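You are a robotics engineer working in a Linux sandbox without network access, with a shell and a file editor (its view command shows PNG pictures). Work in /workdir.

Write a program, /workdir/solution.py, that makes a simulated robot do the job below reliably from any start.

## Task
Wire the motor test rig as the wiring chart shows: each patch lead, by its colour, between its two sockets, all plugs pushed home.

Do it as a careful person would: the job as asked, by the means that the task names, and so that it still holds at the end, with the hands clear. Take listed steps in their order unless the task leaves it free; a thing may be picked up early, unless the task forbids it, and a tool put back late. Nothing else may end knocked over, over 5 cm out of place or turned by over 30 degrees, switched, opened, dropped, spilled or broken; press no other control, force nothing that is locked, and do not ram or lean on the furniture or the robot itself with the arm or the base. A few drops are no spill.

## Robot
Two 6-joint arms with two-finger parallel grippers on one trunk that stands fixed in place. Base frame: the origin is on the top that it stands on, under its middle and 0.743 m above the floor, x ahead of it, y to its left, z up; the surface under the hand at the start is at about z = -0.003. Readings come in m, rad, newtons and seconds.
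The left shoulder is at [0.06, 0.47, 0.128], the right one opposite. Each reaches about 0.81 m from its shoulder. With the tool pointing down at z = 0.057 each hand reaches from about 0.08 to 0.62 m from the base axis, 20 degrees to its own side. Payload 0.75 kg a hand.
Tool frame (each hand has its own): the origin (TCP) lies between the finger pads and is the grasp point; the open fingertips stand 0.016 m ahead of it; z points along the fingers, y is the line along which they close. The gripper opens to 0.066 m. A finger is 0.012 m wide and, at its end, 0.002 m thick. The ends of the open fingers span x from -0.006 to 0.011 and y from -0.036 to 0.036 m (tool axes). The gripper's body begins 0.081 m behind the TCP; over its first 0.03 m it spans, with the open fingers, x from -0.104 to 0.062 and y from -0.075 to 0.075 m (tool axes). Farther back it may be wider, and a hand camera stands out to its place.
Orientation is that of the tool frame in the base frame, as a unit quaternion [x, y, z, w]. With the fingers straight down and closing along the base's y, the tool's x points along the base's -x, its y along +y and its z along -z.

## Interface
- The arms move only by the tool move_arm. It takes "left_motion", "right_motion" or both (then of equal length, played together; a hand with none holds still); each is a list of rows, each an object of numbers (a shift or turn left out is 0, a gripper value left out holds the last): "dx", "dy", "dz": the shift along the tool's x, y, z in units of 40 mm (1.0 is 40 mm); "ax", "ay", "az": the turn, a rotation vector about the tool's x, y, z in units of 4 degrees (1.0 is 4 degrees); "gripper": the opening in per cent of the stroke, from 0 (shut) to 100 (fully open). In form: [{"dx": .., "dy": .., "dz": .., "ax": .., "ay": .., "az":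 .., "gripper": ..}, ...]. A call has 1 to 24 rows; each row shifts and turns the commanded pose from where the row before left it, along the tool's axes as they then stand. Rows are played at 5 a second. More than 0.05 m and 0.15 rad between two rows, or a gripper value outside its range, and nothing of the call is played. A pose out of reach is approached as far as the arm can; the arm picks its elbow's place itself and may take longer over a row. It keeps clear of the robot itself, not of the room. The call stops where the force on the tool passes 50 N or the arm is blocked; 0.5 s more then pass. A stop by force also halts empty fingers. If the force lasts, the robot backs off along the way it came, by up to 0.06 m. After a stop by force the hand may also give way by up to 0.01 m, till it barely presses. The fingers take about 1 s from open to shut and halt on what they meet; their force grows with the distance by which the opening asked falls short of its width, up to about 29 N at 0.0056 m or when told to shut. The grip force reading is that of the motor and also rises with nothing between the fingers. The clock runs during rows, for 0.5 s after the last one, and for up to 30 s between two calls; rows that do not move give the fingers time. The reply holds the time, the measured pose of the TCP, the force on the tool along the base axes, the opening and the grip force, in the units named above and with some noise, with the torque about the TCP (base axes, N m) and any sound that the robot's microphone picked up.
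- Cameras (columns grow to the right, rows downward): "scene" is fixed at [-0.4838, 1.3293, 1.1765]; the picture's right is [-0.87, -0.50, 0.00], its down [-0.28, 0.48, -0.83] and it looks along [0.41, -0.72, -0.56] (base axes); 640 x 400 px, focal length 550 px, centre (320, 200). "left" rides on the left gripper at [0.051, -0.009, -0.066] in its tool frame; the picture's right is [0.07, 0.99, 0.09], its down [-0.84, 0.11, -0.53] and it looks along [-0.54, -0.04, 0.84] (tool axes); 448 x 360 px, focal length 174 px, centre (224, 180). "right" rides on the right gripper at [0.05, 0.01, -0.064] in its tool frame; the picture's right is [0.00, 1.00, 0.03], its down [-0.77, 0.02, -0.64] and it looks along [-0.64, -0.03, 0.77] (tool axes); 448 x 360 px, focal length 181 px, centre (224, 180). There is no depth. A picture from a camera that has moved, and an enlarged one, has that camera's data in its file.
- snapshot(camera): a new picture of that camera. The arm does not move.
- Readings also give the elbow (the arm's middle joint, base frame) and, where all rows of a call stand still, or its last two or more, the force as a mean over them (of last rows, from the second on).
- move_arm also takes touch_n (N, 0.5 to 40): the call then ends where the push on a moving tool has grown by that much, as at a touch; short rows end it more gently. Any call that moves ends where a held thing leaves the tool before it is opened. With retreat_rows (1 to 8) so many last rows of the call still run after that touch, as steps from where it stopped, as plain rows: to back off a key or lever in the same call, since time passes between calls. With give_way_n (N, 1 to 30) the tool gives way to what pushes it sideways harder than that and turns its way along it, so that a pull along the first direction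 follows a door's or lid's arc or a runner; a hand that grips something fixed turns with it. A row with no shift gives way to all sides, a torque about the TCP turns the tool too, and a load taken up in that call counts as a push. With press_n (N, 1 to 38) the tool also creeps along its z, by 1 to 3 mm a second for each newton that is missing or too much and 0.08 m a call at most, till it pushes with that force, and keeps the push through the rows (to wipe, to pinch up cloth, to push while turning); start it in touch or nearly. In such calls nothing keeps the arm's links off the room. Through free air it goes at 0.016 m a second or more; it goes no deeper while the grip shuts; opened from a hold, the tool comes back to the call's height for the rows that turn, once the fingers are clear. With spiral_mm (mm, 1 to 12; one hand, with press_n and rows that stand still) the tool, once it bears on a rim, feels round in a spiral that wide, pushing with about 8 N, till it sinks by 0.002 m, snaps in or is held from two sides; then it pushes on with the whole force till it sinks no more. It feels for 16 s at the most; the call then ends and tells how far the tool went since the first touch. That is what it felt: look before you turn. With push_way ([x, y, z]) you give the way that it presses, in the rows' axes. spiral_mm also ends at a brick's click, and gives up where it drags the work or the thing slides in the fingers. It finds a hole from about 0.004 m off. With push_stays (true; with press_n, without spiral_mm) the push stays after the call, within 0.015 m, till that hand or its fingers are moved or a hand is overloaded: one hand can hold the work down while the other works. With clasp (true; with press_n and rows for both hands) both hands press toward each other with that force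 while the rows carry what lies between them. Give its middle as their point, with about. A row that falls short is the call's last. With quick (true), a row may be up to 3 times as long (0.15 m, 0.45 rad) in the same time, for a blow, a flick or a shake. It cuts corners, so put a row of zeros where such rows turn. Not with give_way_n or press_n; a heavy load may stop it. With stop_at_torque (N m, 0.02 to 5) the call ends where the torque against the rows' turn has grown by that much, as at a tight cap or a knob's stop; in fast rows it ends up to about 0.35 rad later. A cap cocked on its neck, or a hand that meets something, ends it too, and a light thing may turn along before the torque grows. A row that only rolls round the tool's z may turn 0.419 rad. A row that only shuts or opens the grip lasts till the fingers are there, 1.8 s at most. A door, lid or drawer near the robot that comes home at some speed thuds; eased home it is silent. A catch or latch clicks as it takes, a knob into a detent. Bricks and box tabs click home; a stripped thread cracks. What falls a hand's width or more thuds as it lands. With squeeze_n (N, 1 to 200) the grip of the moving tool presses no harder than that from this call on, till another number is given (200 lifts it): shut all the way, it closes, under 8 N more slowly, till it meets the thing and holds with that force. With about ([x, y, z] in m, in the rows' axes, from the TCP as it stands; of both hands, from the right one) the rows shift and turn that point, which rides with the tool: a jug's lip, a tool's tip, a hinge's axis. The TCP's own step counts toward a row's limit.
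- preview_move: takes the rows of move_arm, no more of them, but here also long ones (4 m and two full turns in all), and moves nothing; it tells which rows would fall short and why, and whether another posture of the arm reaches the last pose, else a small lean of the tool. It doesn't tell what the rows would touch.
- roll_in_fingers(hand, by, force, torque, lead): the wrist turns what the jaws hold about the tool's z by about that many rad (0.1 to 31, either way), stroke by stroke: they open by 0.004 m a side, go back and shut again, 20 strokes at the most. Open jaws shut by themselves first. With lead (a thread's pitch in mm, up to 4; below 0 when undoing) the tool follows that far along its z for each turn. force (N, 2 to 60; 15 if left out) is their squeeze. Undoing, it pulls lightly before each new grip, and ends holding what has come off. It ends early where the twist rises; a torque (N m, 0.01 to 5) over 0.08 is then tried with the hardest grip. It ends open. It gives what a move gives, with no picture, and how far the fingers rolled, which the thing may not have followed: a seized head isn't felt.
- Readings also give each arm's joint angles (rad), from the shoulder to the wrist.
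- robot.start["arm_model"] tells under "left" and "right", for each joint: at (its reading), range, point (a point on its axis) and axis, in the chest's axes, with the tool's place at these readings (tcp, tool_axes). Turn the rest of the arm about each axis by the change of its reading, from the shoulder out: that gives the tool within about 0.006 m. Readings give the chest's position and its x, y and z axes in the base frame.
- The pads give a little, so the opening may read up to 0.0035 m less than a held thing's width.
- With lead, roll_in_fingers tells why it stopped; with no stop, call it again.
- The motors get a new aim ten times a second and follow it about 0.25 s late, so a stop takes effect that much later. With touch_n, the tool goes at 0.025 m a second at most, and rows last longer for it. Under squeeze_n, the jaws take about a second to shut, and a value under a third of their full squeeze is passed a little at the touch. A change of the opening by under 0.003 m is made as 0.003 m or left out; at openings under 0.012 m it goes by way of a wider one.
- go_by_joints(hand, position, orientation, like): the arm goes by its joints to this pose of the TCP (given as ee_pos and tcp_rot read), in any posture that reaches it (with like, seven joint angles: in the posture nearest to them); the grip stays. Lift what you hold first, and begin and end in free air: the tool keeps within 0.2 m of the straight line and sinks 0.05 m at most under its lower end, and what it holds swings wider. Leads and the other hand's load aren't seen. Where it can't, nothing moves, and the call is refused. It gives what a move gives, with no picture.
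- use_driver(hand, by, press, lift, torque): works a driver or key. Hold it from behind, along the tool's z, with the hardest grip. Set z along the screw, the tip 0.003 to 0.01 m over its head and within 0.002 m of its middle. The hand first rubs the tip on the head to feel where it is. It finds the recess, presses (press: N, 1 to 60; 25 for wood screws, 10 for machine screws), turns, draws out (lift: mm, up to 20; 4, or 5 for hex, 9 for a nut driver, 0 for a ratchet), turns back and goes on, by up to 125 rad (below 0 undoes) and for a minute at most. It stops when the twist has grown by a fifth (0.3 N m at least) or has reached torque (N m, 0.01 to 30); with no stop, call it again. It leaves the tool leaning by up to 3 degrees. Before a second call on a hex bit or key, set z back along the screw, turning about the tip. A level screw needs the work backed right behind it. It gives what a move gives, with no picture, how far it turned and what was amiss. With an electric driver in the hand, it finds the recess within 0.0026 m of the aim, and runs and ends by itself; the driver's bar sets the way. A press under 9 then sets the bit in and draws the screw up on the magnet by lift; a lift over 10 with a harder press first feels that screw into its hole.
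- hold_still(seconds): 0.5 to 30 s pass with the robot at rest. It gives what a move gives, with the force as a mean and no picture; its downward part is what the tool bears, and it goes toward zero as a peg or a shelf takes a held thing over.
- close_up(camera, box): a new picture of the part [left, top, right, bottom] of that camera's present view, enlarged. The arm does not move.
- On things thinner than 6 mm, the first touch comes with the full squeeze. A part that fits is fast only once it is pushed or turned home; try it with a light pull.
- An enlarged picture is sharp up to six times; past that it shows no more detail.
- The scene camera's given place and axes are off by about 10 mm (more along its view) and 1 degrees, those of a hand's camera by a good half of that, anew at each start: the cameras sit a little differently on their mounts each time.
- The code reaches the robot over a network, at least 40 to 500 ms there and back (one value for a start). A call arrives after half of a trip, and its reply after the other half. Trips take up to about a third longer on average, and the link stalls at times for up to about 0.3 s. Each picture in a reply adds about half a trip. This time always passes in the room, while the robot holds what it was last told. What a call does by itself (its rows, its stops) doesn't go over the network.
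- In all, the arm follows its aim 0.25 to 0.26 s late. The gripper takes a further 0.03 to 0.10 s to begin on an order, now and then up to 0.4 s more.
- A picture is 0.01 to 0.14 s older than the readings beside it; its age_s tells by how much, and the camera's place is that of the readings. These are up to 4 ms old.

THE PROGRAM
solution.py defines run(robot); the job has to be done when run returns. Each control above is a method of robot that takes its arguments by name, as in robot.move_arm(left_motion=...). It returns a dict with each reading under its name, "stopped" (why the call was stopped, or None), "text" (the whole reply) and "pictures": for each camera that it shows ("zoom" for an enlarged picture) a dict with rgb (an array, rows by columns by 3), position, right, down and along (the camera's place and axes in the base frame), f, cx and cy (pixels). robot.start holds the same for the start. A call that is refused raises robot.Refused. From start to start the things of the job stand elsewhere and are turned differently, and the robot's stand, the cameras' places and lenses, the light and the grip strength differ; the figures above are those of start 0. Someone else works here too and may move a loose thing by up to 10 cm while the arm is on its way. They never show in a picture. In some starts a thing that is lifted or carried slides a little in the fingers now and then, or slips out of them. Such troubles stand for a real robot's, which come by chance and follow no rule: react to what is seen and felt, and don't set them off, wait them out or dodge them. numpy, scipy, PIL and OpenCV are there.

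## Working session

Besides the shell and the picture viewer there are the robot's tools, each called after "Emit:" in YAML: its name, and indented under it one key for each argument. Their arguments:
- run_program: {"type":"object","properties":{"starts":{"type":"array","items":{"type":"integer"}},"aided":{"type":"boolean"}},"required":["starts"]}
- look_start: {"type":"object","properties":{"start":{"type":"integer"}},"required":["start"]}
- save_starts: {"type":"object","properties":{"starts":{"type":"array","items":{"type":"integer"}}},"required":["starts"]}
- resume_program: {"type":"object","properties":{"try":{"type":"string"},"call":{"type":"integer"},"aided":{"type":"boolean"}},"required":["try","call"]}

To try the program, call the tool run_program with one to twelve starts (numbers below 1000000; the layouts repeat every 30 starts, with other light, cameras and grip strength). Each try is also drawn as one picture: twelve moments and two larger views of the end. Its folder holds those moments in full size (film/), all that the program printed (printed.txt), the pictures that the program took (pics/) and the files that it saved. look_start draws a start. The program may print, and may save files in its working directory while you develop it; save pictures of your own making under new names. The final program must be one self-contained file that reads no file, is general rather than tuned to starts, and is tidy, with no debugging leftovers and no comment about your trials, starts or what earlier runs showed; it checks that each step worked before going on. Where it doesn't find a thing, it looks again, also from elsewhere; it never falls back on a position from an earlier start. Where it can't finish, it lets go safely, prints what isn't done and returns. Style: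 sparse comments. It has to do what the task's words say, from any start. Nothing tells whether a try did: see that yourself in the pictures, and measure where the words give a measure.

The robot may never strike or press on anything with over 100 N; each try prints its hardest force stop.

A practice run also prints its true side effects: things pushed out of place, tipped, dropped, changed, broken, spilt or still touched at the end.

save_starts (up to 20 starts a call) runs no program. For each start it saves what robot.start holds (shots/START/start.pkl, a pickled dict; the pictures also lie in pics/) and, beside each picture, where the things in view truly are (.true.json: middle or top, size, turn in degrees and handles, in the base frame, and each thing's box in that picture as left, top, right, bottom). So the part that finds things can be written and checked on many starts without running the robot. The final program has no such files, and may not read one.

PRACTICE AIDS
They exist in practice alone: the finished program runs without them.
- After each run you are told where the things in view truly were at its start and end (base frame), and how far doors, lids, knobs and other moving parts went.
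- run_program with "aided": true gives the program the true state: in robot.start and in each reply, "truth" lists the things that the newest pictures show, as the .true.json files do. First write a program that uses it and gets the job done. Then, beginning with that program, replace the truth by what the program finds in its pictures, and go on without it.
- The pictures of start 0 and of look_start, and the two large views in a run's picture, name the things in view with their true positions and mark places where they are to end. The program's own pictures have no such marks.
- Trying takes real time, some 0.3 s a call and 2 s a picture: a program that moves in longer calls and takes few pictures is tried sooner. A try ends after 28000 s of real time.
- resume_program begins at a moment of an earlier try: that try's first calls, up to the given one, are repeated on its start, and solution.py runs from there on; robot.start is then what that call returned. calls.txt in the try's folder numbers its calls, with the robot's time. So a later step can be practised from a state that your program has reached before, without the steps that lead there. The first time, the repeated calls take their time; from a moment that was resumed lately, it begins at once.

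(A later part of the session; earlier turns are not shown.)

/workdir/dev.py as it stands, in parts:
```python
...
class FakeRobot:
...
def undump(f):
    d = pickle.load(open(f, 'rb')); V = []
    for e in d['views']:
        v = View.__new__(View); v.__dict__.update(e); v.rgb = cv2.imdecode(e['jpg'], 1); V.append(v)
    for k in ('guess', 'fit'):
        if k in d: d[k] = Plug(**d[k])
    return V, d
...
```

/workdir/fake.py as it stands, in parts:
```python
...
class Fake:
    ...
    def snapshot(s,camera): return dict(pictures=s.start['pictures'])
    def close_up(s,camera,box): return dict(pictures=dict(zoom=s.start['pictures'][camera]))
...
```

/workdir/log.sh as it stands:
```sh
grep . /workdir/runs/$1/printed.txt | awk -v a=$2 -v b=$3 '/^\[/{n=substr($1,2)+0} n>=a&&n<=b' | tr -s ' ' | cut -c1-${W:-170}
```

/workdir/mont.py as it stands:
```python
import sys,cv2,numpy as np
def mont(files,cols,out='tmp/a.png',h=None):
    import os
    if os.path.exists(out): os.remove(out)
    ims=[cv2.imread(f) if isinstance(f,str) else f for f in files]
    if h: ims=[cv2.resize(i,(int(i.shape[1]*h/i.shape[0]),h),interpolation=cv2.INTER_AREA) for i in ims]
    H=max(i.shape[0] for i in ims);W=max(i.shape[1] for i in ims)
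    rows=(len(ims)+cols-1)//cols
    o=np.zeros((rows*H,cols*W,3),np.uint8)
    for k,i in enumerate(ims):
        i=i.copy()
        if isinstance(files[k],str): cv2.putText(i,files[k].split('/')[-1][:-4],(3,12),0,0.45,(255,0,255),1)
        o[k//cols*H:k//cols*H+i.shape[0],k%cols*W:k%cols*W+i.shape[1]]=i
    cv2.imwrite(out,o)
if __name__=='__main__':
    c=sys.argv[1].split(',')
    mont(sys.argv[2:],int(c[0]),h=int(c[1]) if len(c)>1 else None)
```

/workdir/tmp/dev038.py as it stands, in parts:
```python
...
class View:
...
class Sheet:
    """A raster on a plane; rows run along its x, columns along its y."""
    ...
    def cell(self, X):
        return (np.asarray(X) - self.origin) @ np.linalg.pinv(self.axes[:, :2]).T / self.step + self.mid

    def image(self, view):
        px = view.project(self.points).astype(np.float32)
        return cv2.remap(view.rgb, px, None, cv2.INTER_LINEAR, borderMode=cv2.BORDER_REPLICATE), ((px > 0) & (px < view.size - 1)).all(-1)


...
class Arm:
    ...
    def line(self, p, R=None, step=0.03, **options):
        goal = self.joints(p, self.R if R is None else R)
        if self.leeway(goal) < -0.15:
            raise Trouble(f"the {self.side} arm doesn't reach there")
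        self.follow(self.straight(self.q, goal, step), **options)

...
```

```bash
cd /workdir && cat > t12.py <<'E'
from dev import *
ims=[]
for n in range(20):
    v=View(FakeRobot(n).start['pictures']['scene'])
    sh=Sheet((0.3,-0.35,0),np.eye(3),(0.62,0.5),0.004)
    im=sh.image(v)[0][...,::-1].copy()
    for y in (-0.6,-0.7):
        a,b=sh.cell([(-0.3,y,0),(0.9,y,0)]).astype(int); cv2.line(im,tuple(map(int,a[::-1])),tuple(map(int,b[::-1])),(255,0,255),1)
    for x in (0.7,0.8):
        a,b=sh.cell([(x,-0.85,0),(x,0.15,0)]).astype(int); cv2.line(im,tuple(map(int,a[::-1])),tuple(map(int,b[::-1])),(255,0,0),1)
    ims.append(im[::-1,::-1])
cv2.imwrite('tmp/a.png',np.vstack([np.hstack(ims[k:k+5]) for k in range(0,20,5)]))
E
./py t12.py
```

```text
(no output)
```

View /workdir/tmp/a.png

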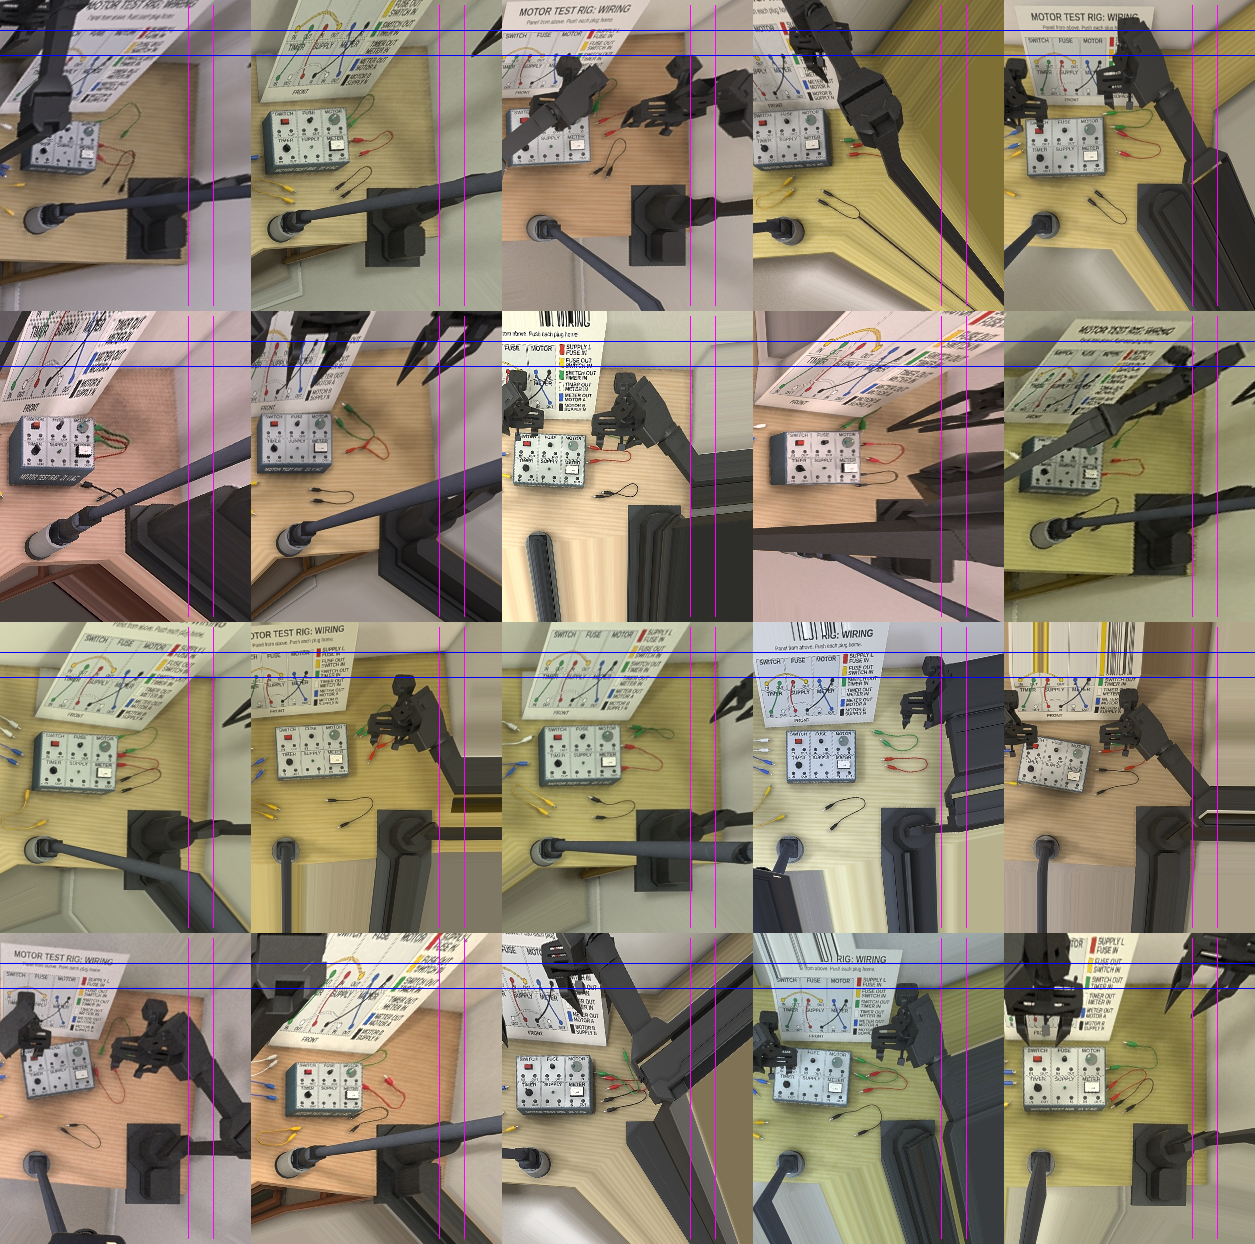

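```bash
cd /workdir && W=200 sh log.sh 038_start32 185 262 | grep -v survey | head -50; ls runs/038_start32/*.jpg | grep trouble | head; python3 mont.py 2 $(ls runs/038_start32/*trouble.jpg | head -4)
```

```text
[185 362s] PLUG_IN 1 green
[187 366s] pick right green [0.182 0.018 0.005] [-0.37 -0.93 0.05] 0.66 tilt -1 beta 103 along -0.0040
[190 372s] fit pick green [0.183 0.017 0.006] [-0.39 -0.92 0.01] 0.69 moved [ 0.2 -0.3 0.6]
[194 379s] shut right 0.0119 32.8
[196 381s] held meet right face [ 6.8 0.3 13.1] beta 98.9 wy 0.019 score 0.75
[196 381s] pass options 1355 cost -0.76 green [0.388 0.036 0.191] [-0.31 -0.69 -0.65] 0.75
[198 386s] held meet right face [ 6.9 0. 12.4] beta 99.5 wy 0.018 score 0.72
[201 392s] held meet right face [ 6.7 -0.1 11.9] beta 100.7 wy 0.025 score 0.77
[207 399s] shut left 0.0127 33.1
[211 402s] held hand_over left face [ 8.1 -0.1 29.9] beta 18.1 wy 0.000 score 0.81
[219 415s] held sight_plug left face [ 8.1 -0.5 29.7] beta 16.9 wy -0.008 score 0.73
[222 417s] held sight_plug left face [ 8.3 -0.5 29.7] beta 17.0 wy -0.008 score 0.69
[234 431s] dip [0.3 0.2 3.5] [-0.4 -0.2 -2.7] True 1
[238 438s] ! None ['heard: snap']
[240 444s] pushed True [-0.5 -0.1 -0.6]
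[245 448s] upright 1 2 h -0.0 0.8
[246 448s] ! stopped in row 7 (left hand): the force on the tool passed its limit at 50 N (the readings are from after the stop); the commanded pose is now the measured one []
[246 451s] TROUBLE the left arm was stopped: stopped in row 7 (left hand): the force on the tool passed its limit at 50 N (the readings are from afte ['park', 'travel', 'follow', 'play']
green lead: the left arm was stopped: stopped in row 7 (left hand): the force on the tool passed its limit at 50 N (the readings are from after the stop); the commanded pose is now the measured one
[248 451s] ! stopped in row 3 (left hand): the force on the tool passed its limit at 50 N (the readings are from after the stop); the commanded pose is now the measured one []
[248 452s] TROUBLE the left arm was stopped: stopped in row 3 (left hand): the force on the tool passed its limit at 50 N (the readings are from afte ['park', 'travel', 'follow', 'play']
[251 455s] ! stopped in row 3 (left hand): the force on the tool passed its limit at 50 N (the readings are from after the stop); the commanded pose is now the measured one []
[251 456s] TROUBLE the left arm was stopped: stopped in row 3 (left hand): the force on the tool passed its limit at 50 N (the readings are from afte ['park', 'travel', 'follow', 'play']
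[262 480s] TROUBLE the rig isn't seen ['wire', 'connect', 'regroup', 'follow_rig']
runs/038_start32/d0114_trouble.jpg
runs/038_start32/d0247_trouble.jpg
runs/038_start32/d0249_trouble.jpg
runs/038_start32/d0252_trouble.jpg
runs/038_start32/d0263_trouble.jpg
runs/038_start32/d0308_trouble.jpg
runs/038_start32/d0317_trouble.jpg
runs/038_start32/d0362_trouble.jpg
runs/038_start32/d0371_trouble.jpg
runs/038_start32/d0416_trouble.jpg
```

View /workdir/tmp/a.png

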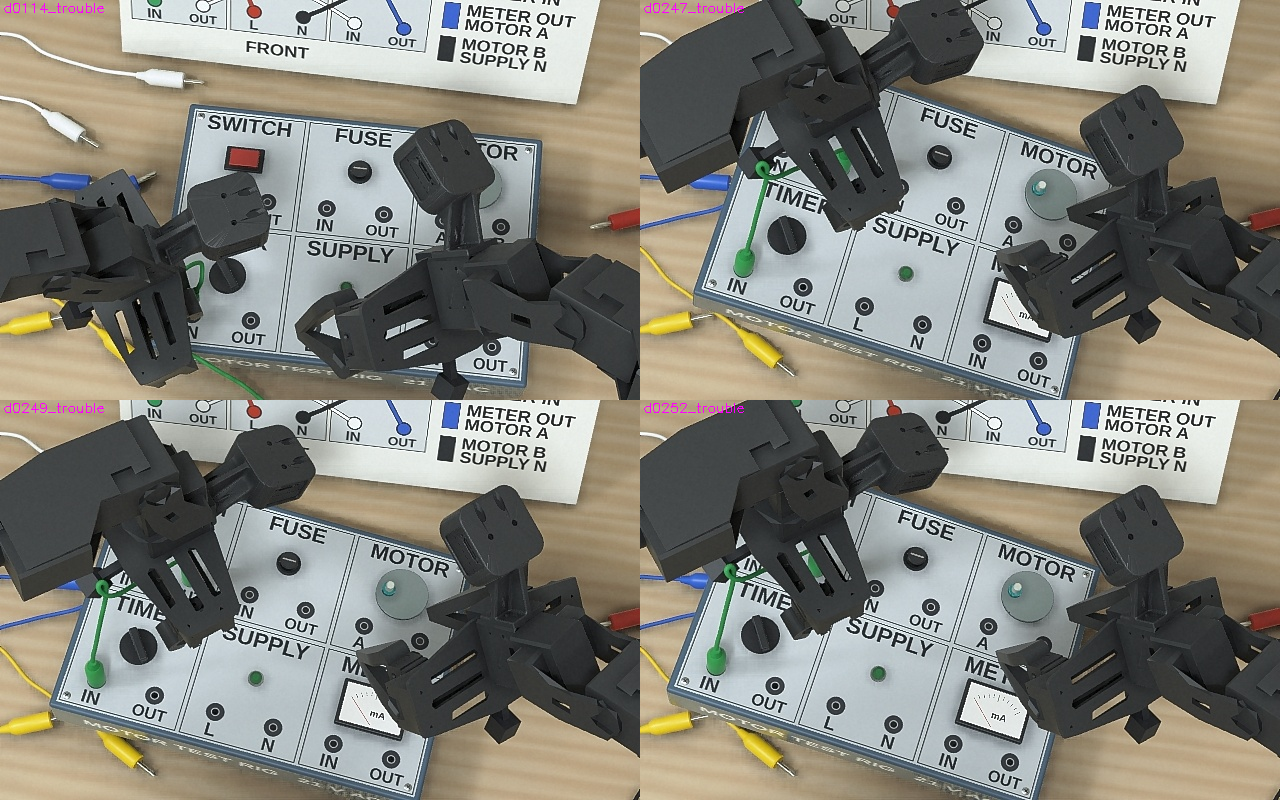

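```bash
cd /workdir && cat t4.py | head -30; python3 - <<'E'
import cv2,numpy as np
a=cv2.imread('/workdir/runs/038_start32/d0247_trouble.jpg'); print(a.shape)
h,w=a.shape[:2]; s=w/640
c=cv2.resize(a[int(60*s):int(300*s),int(30*s):int(350*s)],(640,480),interpolation=cv2.INTER_CUBIC)
d=cv2.resize(a[int(130*s):int(370*s),int(320*s):int(640*s)],(640,480),interpolation=cv2.INTER_CUBIC)
g=lambda x:(255*(x/255.)**0.6).astype(np.uint8)
cv2.imwrite('/workdir/tmp/b.png',g(np.hstack([c,d])))
E
sed -n 205,247p runs/038_start32/calls.txt | tr '\n' ';' | cut -c1-1200; ls runs/038_start32/pics | grep png | awk -F_ '$1>330 && $1<440' | tr '\n' ' '
```

```text
from t3 import *
# t4.py run kind S ncols start:from-to[:step] ...
run, kind, S, n = sys.argv[1], sys.argv[2], int(sys.argv[3]), int(sys.argv[4]); ims = []
for a in sys.argv[5:]:
    s, r, *st = a.split(':'); lo, hi = (list(map(int, r.split('-'))) * 2)[:2]
    fs = [f for f in sorted(glob.glob(f'runs/{run}_start{s}/v*.pkl')) if lo <= int(f.split('/v')[1][:4]) <= hi and any(k in f.split('/v')[1] for k in kind.split(','))]
    for f in fs[::int(st[0]) if st else 1]:
        V, d = undump(f)
        for v in V: ims.append(tile(v, [d['fit']] + ([d['guess']] if os.environ.get('G') else []), name(f) + ' %.2f' % d['fit'].score, S, np.zeros((0, 3))))
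sheet(ims, n)
(400, 640, 3)
205 397.4 s move_arm;206 398.4 s move_arm;207 399.4 s move_arm;208 400.3 s move_arm;209 402.1 s move_arm;210 402.2 s close_up;211 402.3 s close_up;212 405.9 s move_arm;213 406.7 s go_by_joints;214 410.2 s move_arm;215 410.3 s close_up;216 412.3 s move_arm;217 414.7 s move_arm;218 414.8 s close_up;219 414.9 s close_up;220 417.1 s move_arm;221 417.1 s close_up;222 417.2 s close_up;223 419.5 s move_arm;224 420.5 s move_arm;225 421.5 s move_arm;226 422.5 s move_arm;227 423.5 s move_arm;228 424.5 s move_arm;229 425.5 s move_arm;230 426.4 s move_arm;231 427.4 s move_arm;232 428.4 s move_arm;233 429.4 s move_arm;234 431.2 s move_arm;235 433.6 s move_arm;236 436.0 s move_arm;237 438.4 s move_arm;238 440.8 s move_arm;239 443.2 s move_arm;240 444.2 s move_arm;241 445.2 s move_arm;242 446.6 s move_arm;243 448.4 s move_arm;244 448.4 s close_up;245 448.6 s close_up;246 451.3 s move_arm;247 451.4 s close_up;
331_zoom.png 333_zoom.png 335_zoom.png 337_zoom.png 340_zoom.png 342_zoom.png 344_zoom.png 346_zoom.png 348_zoom.png 349_zoom.png 353_zoom.png 356_zoom.png 358_zoom.png 359_zoom.png 361_zoom.png 363_zoom.png 365_zoom.png 369_zoom.png 371_zoom.png 374_zoom.png 376_zoom.png 380_zoom.png 382_zoom.png 384_zoom.png 386_zoom.png 390_zoom.png 392_zoom.png 395_zoom.png 397_zoom.png 399_zoom.png 403_zoom.png 405_zoom.png 406_zoom.png 410_zoom.png 412_zoom.png 415_zoom.png 416_zoom.png 418_zoom.png 420_zoom.png 422_zoom.png 426_zoom.png 428_zoom.png 430_zoom.png 432_zoom.png 434_zoom.png 439_zoom.png 
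```

View /workdir/tmp/b.png

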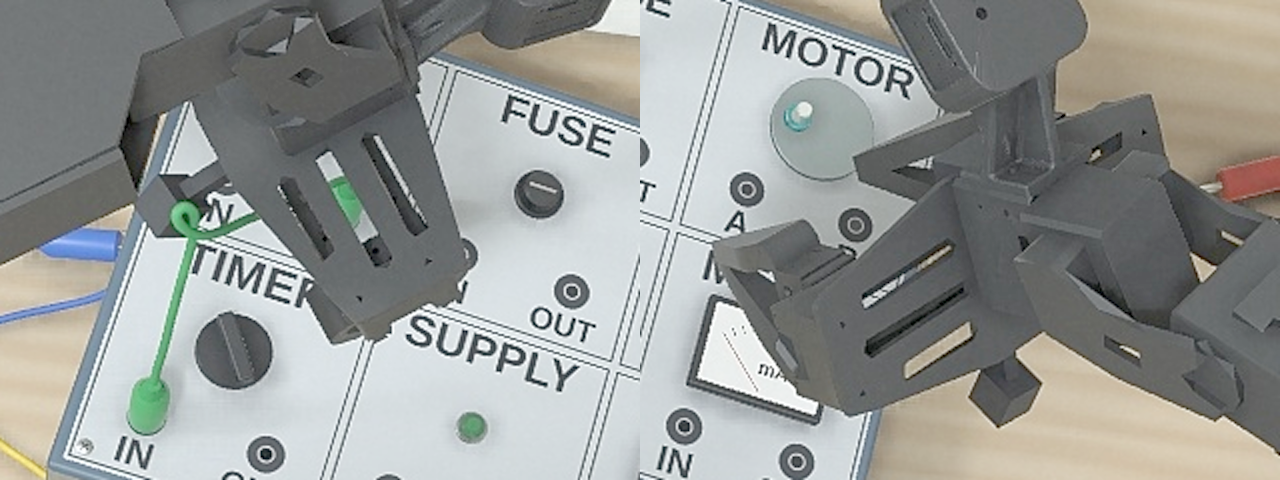

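```bash
cd /workdir && cat > t13.py <<'E'
from dev import *
# t13.py rundir lo hi : raw views
ims=[]
for f in sorted(glob.glob(f'runs/{sys.argv[1]}/v*.pkl')):
    n=int(f.split('/v')[1][:4])
    if int(sys.argv[2])<=n<=int(sys.argv[3]):
        for v in undump(f)[0]:
            im=cv2.resize(v.rgb[...,::-1],(320,257),interpolation=cv2.INTER_AREA); cv2.putText(im,f.split('/v')[1][:-4],(2,14),0,0.5,(255,0,255)); ims.append(im)
while len(ims)%4: ims.append(ims[0]*0)
cv2.imwrite('tmp/a.png',np.vstack([np.hstack(ims[k:k+4]) for k in range(0,len(ims),4)]))
E
./py t13.py 038_start32 211 245
```

```text
(no output)
```

View /workdir/tmp/a.png

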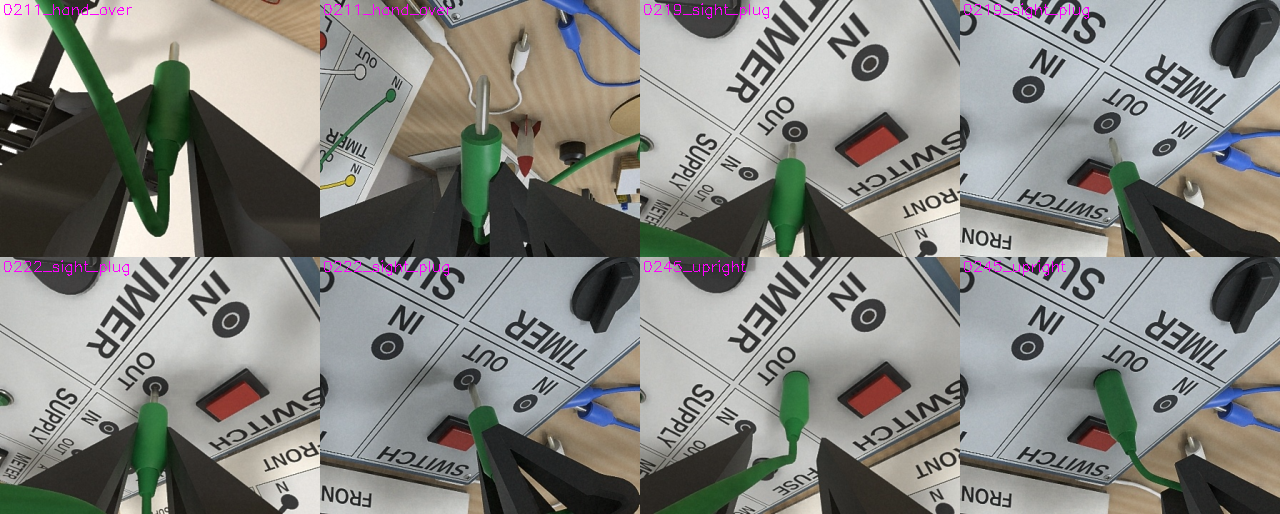

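```bash
cd /workdir && cat > solution.py <<'E'
import numpy as np, cv2
def run(robot):
    a = robot.close_up(camera='scene', box=[130, 40, 410, 215])['pictures']['zoom']['rgb']
    cv2.imwrite('s.jpg', np.asarray(a, np.uint8)[..., ::-1])
    for c in ('left', 'right'): cv2.imwrite(c + '.jpg', np.asarray(robot.snapshot(camera=c)['pictures'][c]['rgb'], np.uint8)[..., ::-1])
    print('\n' * 2500)
E
cp solution.py tmp/peek.py
```

```text
(no output)
```

Emit:
resume_program:
  try: "038_start32"
  call: 213
  aided: true

```text
start 32: the program ran to its end; ended at 407 s after 3 calls; force stops 0; side effects: rig green lead a is still touched; rig green lead is still touched; picture: runs/041_start32/film.png
truly, at the start (base frame, m): red patch lead middle [0.434, -0.348, 0.001]; red banana plug middle [0.371, -0.27, 0.005], turned 24.0 degrees; red banana plug middle [0.421, -0.244, 0.005], turned 22.0 degrees; yellow patch lead middle [0.28, 0.274, 0.001]; yellow banana plug middle [0.259, 0.234, 0.005], turned 21.0 degrees; yellow banana plug middle [0.244, 0.154, 0.005], turned -30.0 degrees; green patch lead middle [0.54, -0.258, 0.003]; green banana plug middle [0.452, -0.192, 0.005], turned 56.0 degrees; green banana plug middle [0.471, -0.221, 0.005], turned 74.0 degrees; white patch lead middle [0.49, 0.295, 0.001]; white banana plug middle [0.435, 0.243, 0.005], turned -25.0 degrees; white banana plug middle [0.496, 0.166, 0.005], turned 1.0 degrees; blue patch lead middle [0.354, 0.296, 0.001]; blue banana plug middle [0.388, 0.186, 0.005], turned 36.0 degrees; blue banana plug middle [0.387, 0.228, 0.005], turned 4.0 degrees; black patch lead middle [0.298, -0.303, 0.001]
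truly, at the end (base frame, m): red patch lead middle [0.434, -0.348, 0.001]; red banana plug middle [0.371, -0.27, 0.005], turned 24.0 degrees; red banana plug middle [0.421, -0.244, 0.005], turned 22.0 degrees; yellow patch lead middle [0.28, 0.274, 0.001]; yellow banana plug middle [0.259, 0.234, 0.005], turned 21.0 degrees; yellow banana plug middle [0.244, 0.154, 0.005], turned -30.0 degrees; green patch lead middle [0.336, 0.102, 0.159]; green banana plug middle [0.387, 0.037, 0.188], turned -147.0 degrees; green banana plug middle [0.274, 0.1, 0.059], turned -98.0 degrees; white patch lead middle [0.49, 0.295, 0.001]; white banana plug middle [0.435, 0.243, 0.005], turned -25.0 degrees; white banana plug middle [0.496, 0.166, 0.005], turned 1.0 degrees; blue patch lead middle [0.354, 0.296, 0.001]; blue banana plug middle [0.388, 0.186, 0.005], turned 36.0 degrees; blue banana plug middle [0.387, 0.228, 0.005], turned 4.0 degrees; black patch lead middle [0.298, -0.303, 0.001]
```

Emit:
resume_program:
  try: "038_start32"
  call: 219
  aided: true

```text
start 32: the program ran to its end; ended at 415 s after 3 calls; force stops 0; side effects: rig green lead a is still touched; rig green lead is still touched; picture: runs/042_start32/film.png
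truly, at the start (base frame, m): red patch lead middle [0.434, -0.348, 0.001]; red banana plug middle [0.371, -0.27, 0.005], turned 24.0 degrees; red banana plug middle [0.421, -0.244, 0.005], turned 22.0 degrees; yellow patch lead middle [0.28, 0.274, 0.001]; yellow banana plug middle [0.259, 0.234, 0.005], turned 21.0 degrees; yellow banana plug middle [0.244, 0.154, 0.005], turned -30.0 degrees; green patch lead middle [0.54, -0.258, 0.003]; green banana plug middle [0.452, -0.192, 0.005], turned 56.0 degrees; green banana plug middle [0.471, -0.221, 0.005], turned 74.0 degrees; white patch lead middle [0.49, 0.295, 0.001]; white banana plug middle [0.435, 0.243, 0.005], turned -25.0 degrees; white banana plug middle [0.496, 0.166, 0.005], turned 1.0 degrees; blue patch lead middle [0.354, 0.296, 0.001]; blue banana plug middle [0.388, 0.186, 0.005], turned 36.0 degrees; blue banana plug middle [0.387, 0.228, 0.005], turned 4.0 degrees; black patch lead middle [0.298, -0.303, 0.001]
truly, at the end (base frame, m): red patch lead middle [0.434, -0.348, 0.001]; red banana plug middle [0.421, -0.244, 0.005], turned 22.0 degrees; yellow patch lead middle [0.28, 0.274, 0.001]; yellow banana plug middle [0.259, 0.234, 0.005], turned 21.0 degrees; yellow banana plug middle [0.244, 0.154, 0.005], turned -30.0 degrees; green patch lead middle [0.315, 0.103, 0.145]; green banana plug middle [0.377, 0.056, 0.087], turned -102.0 degrees; green banana plug middle [0.274, 0.1, 0.059], turned -98.0 degrees; white patch lead middle [0.49, 0.295, 0.001]; white banana plug middle [0.435, 0.243, 0.005], turned -25.0 degrees; blue patch lead middle [0.354, 0.296, 0.001]; blue banana plug middle [0.388, 0.186, 0.005], turned 36.0 degrees; blue banana plug middle [0.387, 0.228, 0.005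], turned 4.0 degrees; black patch lead middle [0.298, -0.303, 0.001]; black banana plug middle [0.22, -0.273, 0.005], turned 60.0 degrees; black banana plug middle [0.22, -0.224, 0.005], turned 34.0 degrees
```

Emit:
resume_program:
  try: "038_start32"
  call: 245
  aided: true

```text
start 32: the program ran to its end; ended at 449 s after 3 calls; force stops 0; side effects: rig green lead is still touched; picture: runs/043_start32/film.png
truly, at the start (base frame, m): red patch lead middle [0.434, -0.348, 0.001]; red banana plug middle [0.371, -0.27, 0.005], turned 24.0 degrees; red banana plug middle [0.421, -0.244, 0.005], turned 22.0 degrees; yellow patch lead middle [0.28, 0.274, 0.001]; yellow banana plug middle [0.259, 0.234, 0.005], turned 21.0 degrees; yellow banana plug middle [0.244, 0.154, 0.005], turned -30.0 degrees; green patch lead middle [0.54, -0.258, 0.003]; green banana plug middle [0.452, -0.192, 0.005], turned 56.0 degrees; green banana plug middle [0.471, -0.221, 0.005], turned 74.0 degrees; white patch lead middle [0.49, 0.295, 0.001]; white banana plug middle [0.435, 0.243, 0.005], turned -25.0 degrees; white banana plug middle [0.496, 0.166, 0.005], turned 1.0 degrees; blue patch lead middle [0.354, 0.296, 0.001]; blue banana plug middle [0.388, 0.186, 0.005], turned 36.0 degrees; blue banana plug middle [0.387, 0.228, 0.005], turned 4.0 degrees; black patch lead middle [0.298, -0.303, 0.001]
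truly, at the end (base frame, m): red patch lead middle [0.434, -0.348, 0.001]; red banana plug middle [0.421, -0.244, 0.005], turned 22.0 degrees; yellow patch lead middle [0.28, 0.274, 0.001]; yellow banana plug middle [0.259, 0.234, 0.005], turned 21.0 degrees; yellow banana plug middle [0.244, 0.154, 0.005], turned -30.0 degrees; green patch lead middle [0.32, 0.097, 0.147]; green banana plug middle [0.377, 0.056, 0.059], turned -102.0 degrees; green banana plug middle [0.274, 0.1, 0.059], turned -97.0 degrees; white patch lead middle [0.49, 0.295, 0.001]; white banana plug middle [0.435, 0.243, 0.005], turned -25.0 degrees; white banana plug middle [0.496, 0.166, 0.005], turned 1.0 degrees; blue patch lead middle [0.354, 0.296, 0.001]; blue banana plug middle [0.388, 0.186, 0.005], turned 36.0 degrees; blue banana plug middle [0.387, 0.228, 0.005], turned 4.0 degrees; black patch lead middle [0.298, -0.303, 0.001]; black banana plug middle [0.22, -0.273, 0.005], turned 60.0 degrees
```

```bash
cd /workdir && ls -d runs/04*; python3 mont.py 3,270 runs/04[123]_start32/s.jpg runs/04[123]_start32/left.jpg
```

```text
runs/040_start34
runs/041_start32
runs/042_start32
runs/043_start32
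```

View /workdir/tmp/a.png

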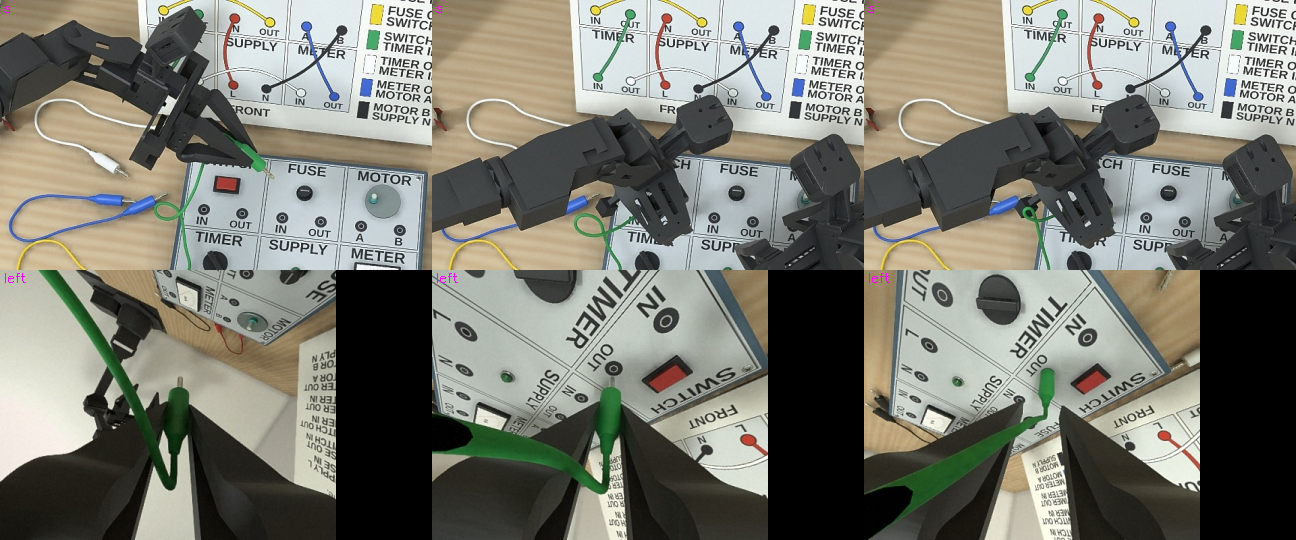

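```bash
cd /workdir && W=130 sh log.sh 038_start46 756 860 | grep -vE 'survey|held|pass|pick|shut' | head -40; W=130 sh log.sh 038_start46 930 970 | grep 'upright 7'; echo; W=130 sh log.sh 038_start33 765 1204 | grep -E 'strays|SWEEP|upright 7|pushed|PLUG|RESEAT|dip' | cut -d' ' -f1,3- | tr '\n' ';' | cut -c1-2600; python3 mont.py 3,340 runs/038_start{46,33,42}/*final.jpg
```

```text
[756 1427s] PLUG_IN 7 white
[770 1455s] trailed [ 0.288 0.126 -0.005] [ 0.17 -0.948 0.269]
[803 1504s] dip [ 0.3 -0.3 2.7] [ 1.7 -0.7 -2.1] True 1
[807 1511s] ! None ['heard: snap']
[809 1517s] pushed True [ 0.5 0.7 -1.2]
[814 1522s] upright 7 2 h 2.3 0.48
[821 1534s] rig [ 0.292 -0.113 0.037] -0.004
[823 1537s] upright 7 1 None None
[825 1539s] upright 7 1 None None
[827 1541s] upright 7 1 None None
[827 1541s] RESEAT 7
[844 1582s] pushed False [-1. 2. 0.2]
[849 1587s] upright 7 2 h 1.8 0.51
[854 1599s] rig [ 0.292 -0.113 0.037] -0.004
[856 1603s] upright 7 1 h 1.9 0.53
[858 1605s] upright 7 1 None None
[950 1757s] upright 7 1 None None
[953 1759s] upright 7 1 None None
[956 1765s] upright 7 1 None None

[765 PLUG_IN 7 white;[801 strays 77 0 [-1. 10. 6.];[805 strays 110 23 [-1. 9. 6.];[805 SWEEP [-0.181 0.983 -0. ];[814 strays 208 24 [ 1. 7. 10.];[814 SWEEP [ 0.512 0.859 -0. ];[827 strays 458 277 [-3. 1. 9.];[827 SWEEP [-0.515 -0.857 0. ];[839 strays 151 57 [ 0. 3. 12.];[839 SWEEP [ 0.532 0.847 -0. ];[851 strays 112 20 [ 1. 3. 14.];[852 dip [-0.2 0.4 1.5] [ 0.1 0.5 -4.1] True 1;[860 pushed True [-0.8 -1.1 0.6];[865 upright 7 2 h 1.9 0.58;[872 upright 7 1 h 1.8 0.65;[874 upright 7 1 h 1.6 0.59;[876 upright 7 1 h 1.6 0.56;[876 RESEAT 7;[893 pushed False [-0.3 -0.5 -0.3];[898 upright 7 2 h 1.4 0.54;[901 PLUG_IN 10 white;[937 strays 135 44 [-3. -3. 18.];[937 SWEEP [-0.181 -0.984 0. ];[944 strays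 304 121 [-2. -2. 15.];[944 SWEEP [-0.467 -0.884 0. ];[955 strays 213 53 [-2. -1. 11.];[955 SWEEP [-1. 0.017 0. ];[963 strays 245 45 [ 1. -2. 12.];[963 SWEEP [ 0.994 0.108 -0. ];[973 strays 102 16 [ 2. -7. 13.];[983 dip [-0.2 0.6 2.4] [-0.1 0.1 -4.4] True 1;[991 pushed True [ 0.3 -0.2 -0.9];[1029 upright 7 1 h 2.2 0.53;[1031 upright 7 1 h 2.0 0.6;[1033 upright 7 1 h 1.5 0.51;[1041 upright 7 1 h 2.1 0.57;[1043 upright 7 1 h 1.9 0.62;[1045 upright 7 1 h 1.7 0.52;[1045 REPLUG 7;[1063 pushed True [ 0.7 3.2 38.3];[1077 strays 530 183 [1. 1. 8.];[1077 SWEEP [ 0.429 0.903 -0. ];[1087 strays 315 17 [8. 3. 9.];[1087 SWEEP [ 0.505 0.863 -0. ];[1096 strays 242 0 [10. 3. 9.];[1099 dip [0.1 0.3 2.6] [ 0.3 0. -4. ] True 1;[1108 pushed True [-1.4 -0. 1. ];[1114 upright 7 2 h 1.5 0.56;[1123 upright 7 1 h 2.4 0.54;[1126 upright 7 1 h 2.9 0.66;[1128 upright 7 1 h 1.5 0.53;[1128 RESEAT 7;[1143 pushed False [-1.6 -0.5 1.1];[1148 upright 7 2 h 1.5 0.54;[1157 upright 7 1 h 1.5 0.58;[1159 upright 7 1 h 2.0 0.52;[1162 upright 7 1 h 1.5 0.56;[1194 upright 7 1 h 1.7 0.58;[1196 upright 7 1 None None;[1198 upright 7 1 h 1.4 0.55;
```

View /workdir/tmp/a.png

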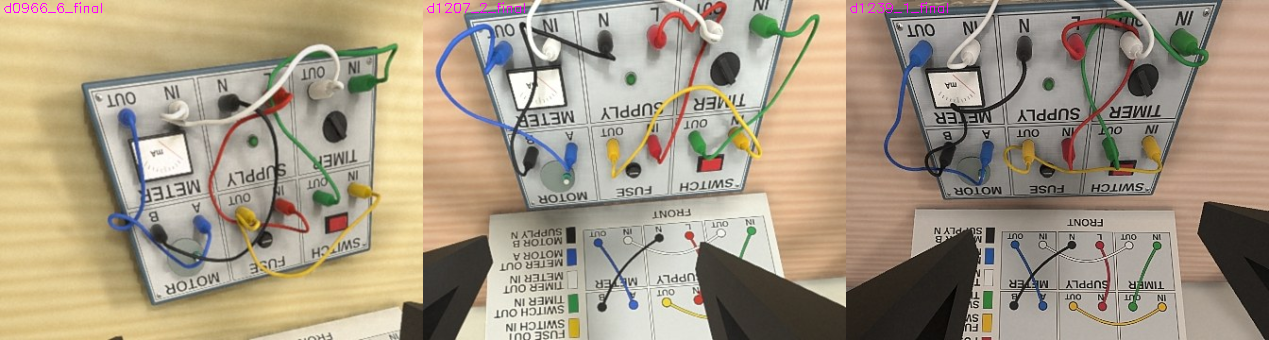

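```bash
cd /workdir && W=130 sh log.sh 038_start46 770 850 | grep -E 'held|shut|reg|unsett' | cut -d' ' -f1,3- | tr '\n' ';'; ./py t4.py 038 upright,sight_plug 210 6 46:790-860 33:851-876 33:1114-1128
```

```text
[771 held meet left face [ 0.3 0.4 11.2] beta -93.0 wy 0.019 score 0.59;[774 held meet left face [-0.4 -0.2 10.8] beta -91.8 wy -0.002 score 0.72;[777 held meet left face [-1.2 0.3 12. ] beta -91.0 wy 0.000 score 0.63;[784 shut right 0.0109 33.1;[788 held hand_over right face [ 8.2 0.5 28.9] beta 18.1 wy 0.017 score 0.48;[796 held sight_plug right face [ 7.9 -0.3 29.4] beta 19.3 wy 0.003 score 0.46;[799 held sight_plug right face [ 7.2 -0.2 30.8] beta 18.9 wy 0.010 score 0.41;[833 shut left 0.0065 32.9;
```

View /workdir/tmp/a.png

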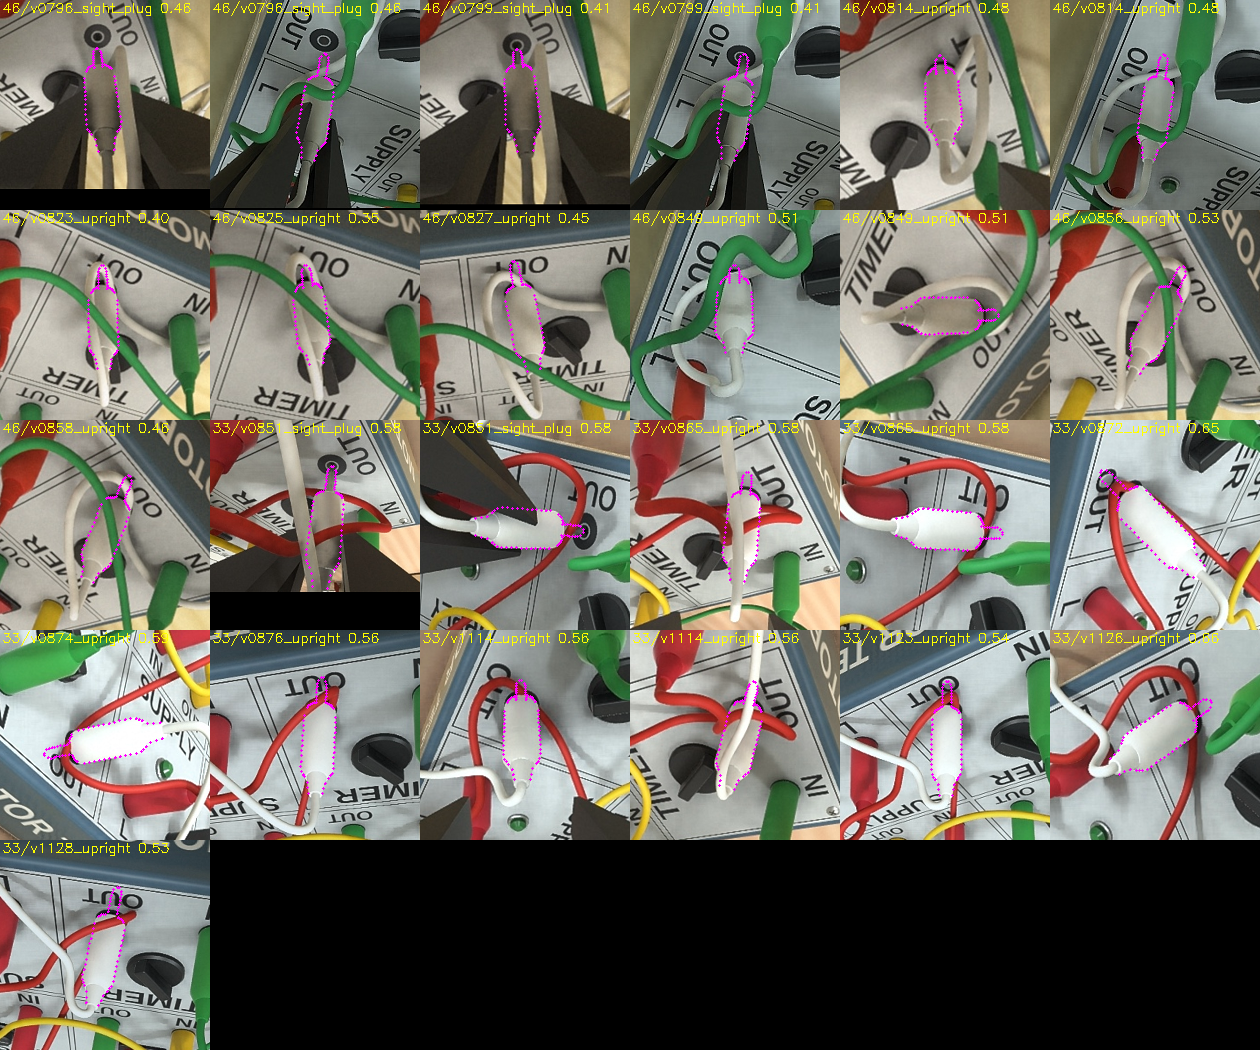

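```bash
cd /workdir && cat > t14.py <<'E'
import glob,re,sys,collections
for run in sys.argv[1:]:
    n=collections.Counter(); sw=collections.Counter(); s4=collections.Counter(); rs=collections.Counter(); orders=collections.Counter()
    for d in sorted(glob.glob(f'runs/{run}_*')):
        k=None; c=0; o=[]
        for l in list(open(d+'/printed.txt'))+['PLUG_IN 99']:
            m=re.search(r'(PLUG_IN|REPLUG) (\d+)',l)
            if m:
                if k is not None: n[k]+=1; sw[k]+=c>0; s4[k]+=c>2
                k=int(m.group(2)) if m.group(1)=='PLUG_IN' else None; c=0
                if k not in o and k not in (None,99): o.append(k)
            c+='SWEEP' in l
            m=re.search(r'RESEAT (\d+)',l)
            if m: rs[int(m.group(1))]+=1
        orders[tuple(o)]+=1
    print(run,orders.most_common(1),'\n  ',' '.join(f'{k}:{sw[k]}/{s4[k]}/{rs[k]}({n[k]})' for k in range(12)))
E
python3 t14.py 029 030 031 032 033 034 035 036 037 038; python3 mont.py 4,257 runs/037_*/*final.jpg runs/038_start{31,35,39,40,41,43,49}/*final.jpg
```

```text
029 [((6, 1), 1)] 
   0:0/0/0(0) 1:0/0/0(1) 2:0/0/0(0) 3:0/0/0(0) 4:0/0/0(0) 5:0/0/0(0) 6:0/0/0(1) 7:0/0/0(0) 8:0/0/0(0) 9:0/0/0(0) 10:0/0/0(0) 11:0/0/0(0)
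030 [((6,), 3)] 
   0:0/0/0(0) 1:0/0/0(0) 2:0/0/0(0) 3:0/0/0(0) 4:0/0/0(0) 5:0/0/0(0) 6:0/0/0(3) 7:0/0/0(0) 8:0/0/0(0) 9:0/0/0(0) 10:0/0/0(0) 11:0/0/0(0)
031 [((6, 1, 11, 4, 8, 2, 9, 5, 0, 3, 7, 10), 2)] 
   0:0/0/3(3) 1:0/0/0(3) 2:0/0/0(3) 3:0/0/0(3) 4:0/0/0(4) 5:0/0/14(4) 6:0/0/0(4) 7:0/0/0(54) 8:0/0/0(3) 9:0/0/0(4) 10:0/0/0(34) 11:0/0/0(3)
032 [((6, 1, 11, 4, 8, 2, 9, 5, 0, 3, 7, 10), 4)] 
   0:0/0/0(16) 1:0/0/0(15) 2:0/0/3(18) 3:1/0/0(9) 4:0/0/0(27) 5:1/0/1(15) 6:1/0/0(12) 7:8/4/3(21) 8:3/1/0(21) 9:2/1/0(12) 10:9/4/1(21) 11:0/0/0(12)
033 [((), 1)] 
   0:0/0/0(0) 1:0/0/0(0) 2:0/0/0(0) 3:0/0/0(0) 4:0/0/0(0) 5:0/0/0(0) 6:0/0/0(0) 7:0/0/0(0) 8:0/0/0(0) 9:0/0/0(0) 10:0/0/0(0) 11:0/0/0(0)
034 [((), 1)] 
   0:0/0/0(0) 1:0/0/0(0) 2:0/0/0(0) 3:0/0/0(0) 4:0/0/0(0) 5:0/0/0(0) 6:0/0/0(0) 7:0/0/0(0) 8:0/0/0(0) 9:0/0/0(0) 10:0/0/0(0) 11:0/0/0(0)
035 [((), 1)] 
   0:0/0/0(0) 1:0/0/0(0) 2:0/0/0(0) 3:0/0/0(0) 4:0/0/0(0) 5:0/0/0(0) 6:0/0/0(0) 7:0/0/0(0) 8:0/0/0(0) 9:0/0/0(0) 10:0/0/0(0) 11:0/0/0(0)
036 [((6,), 12)] 
   0:0/0/0(0) 1:0/0/0(0) 2:0/0/0(0) 3:0/0/0(0) 4:0/0/0(0) 5:0/0/0(0) 6:0/0/0(12) 7:0/0/0(0) 8:0/0/0(0) 9:0/0/0(0) 10:0/0/0(0) 11:0/0/0(0)
037 [((6, 1, 11, 4, 8, 2, 9, 5, 0, 3, 7, 10), 11)] 
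   0:4/1/0(12) 1:0/0/0(12) 2:1/0/0(13) 3:3/1/0(13) 4:0/0/0(12) 5:1/0/0(12) 6:0/0/0(12) 7:9/3/1(17) 8:2/1/0(16) 9:0/0/0(21) 10:3/2/1(14) 11:1/0/0(12)
038 [((6, 1, 11, 4, 8, 2, 9, 5, 0, 3, 7, 10), 10)] 
   0:0/0/0(10) 1:0/0/0(11) 2:0/0/0(10) 3:2/0/1(11) 4:0/0/0(12) 5:1/0/0(12) 6:3/0/0(12) 7:4/3/6(11) 8:2/1/0(13) 9:1/1/0(12) 10:3/1/1(11) 11:0/0/0(14)
```

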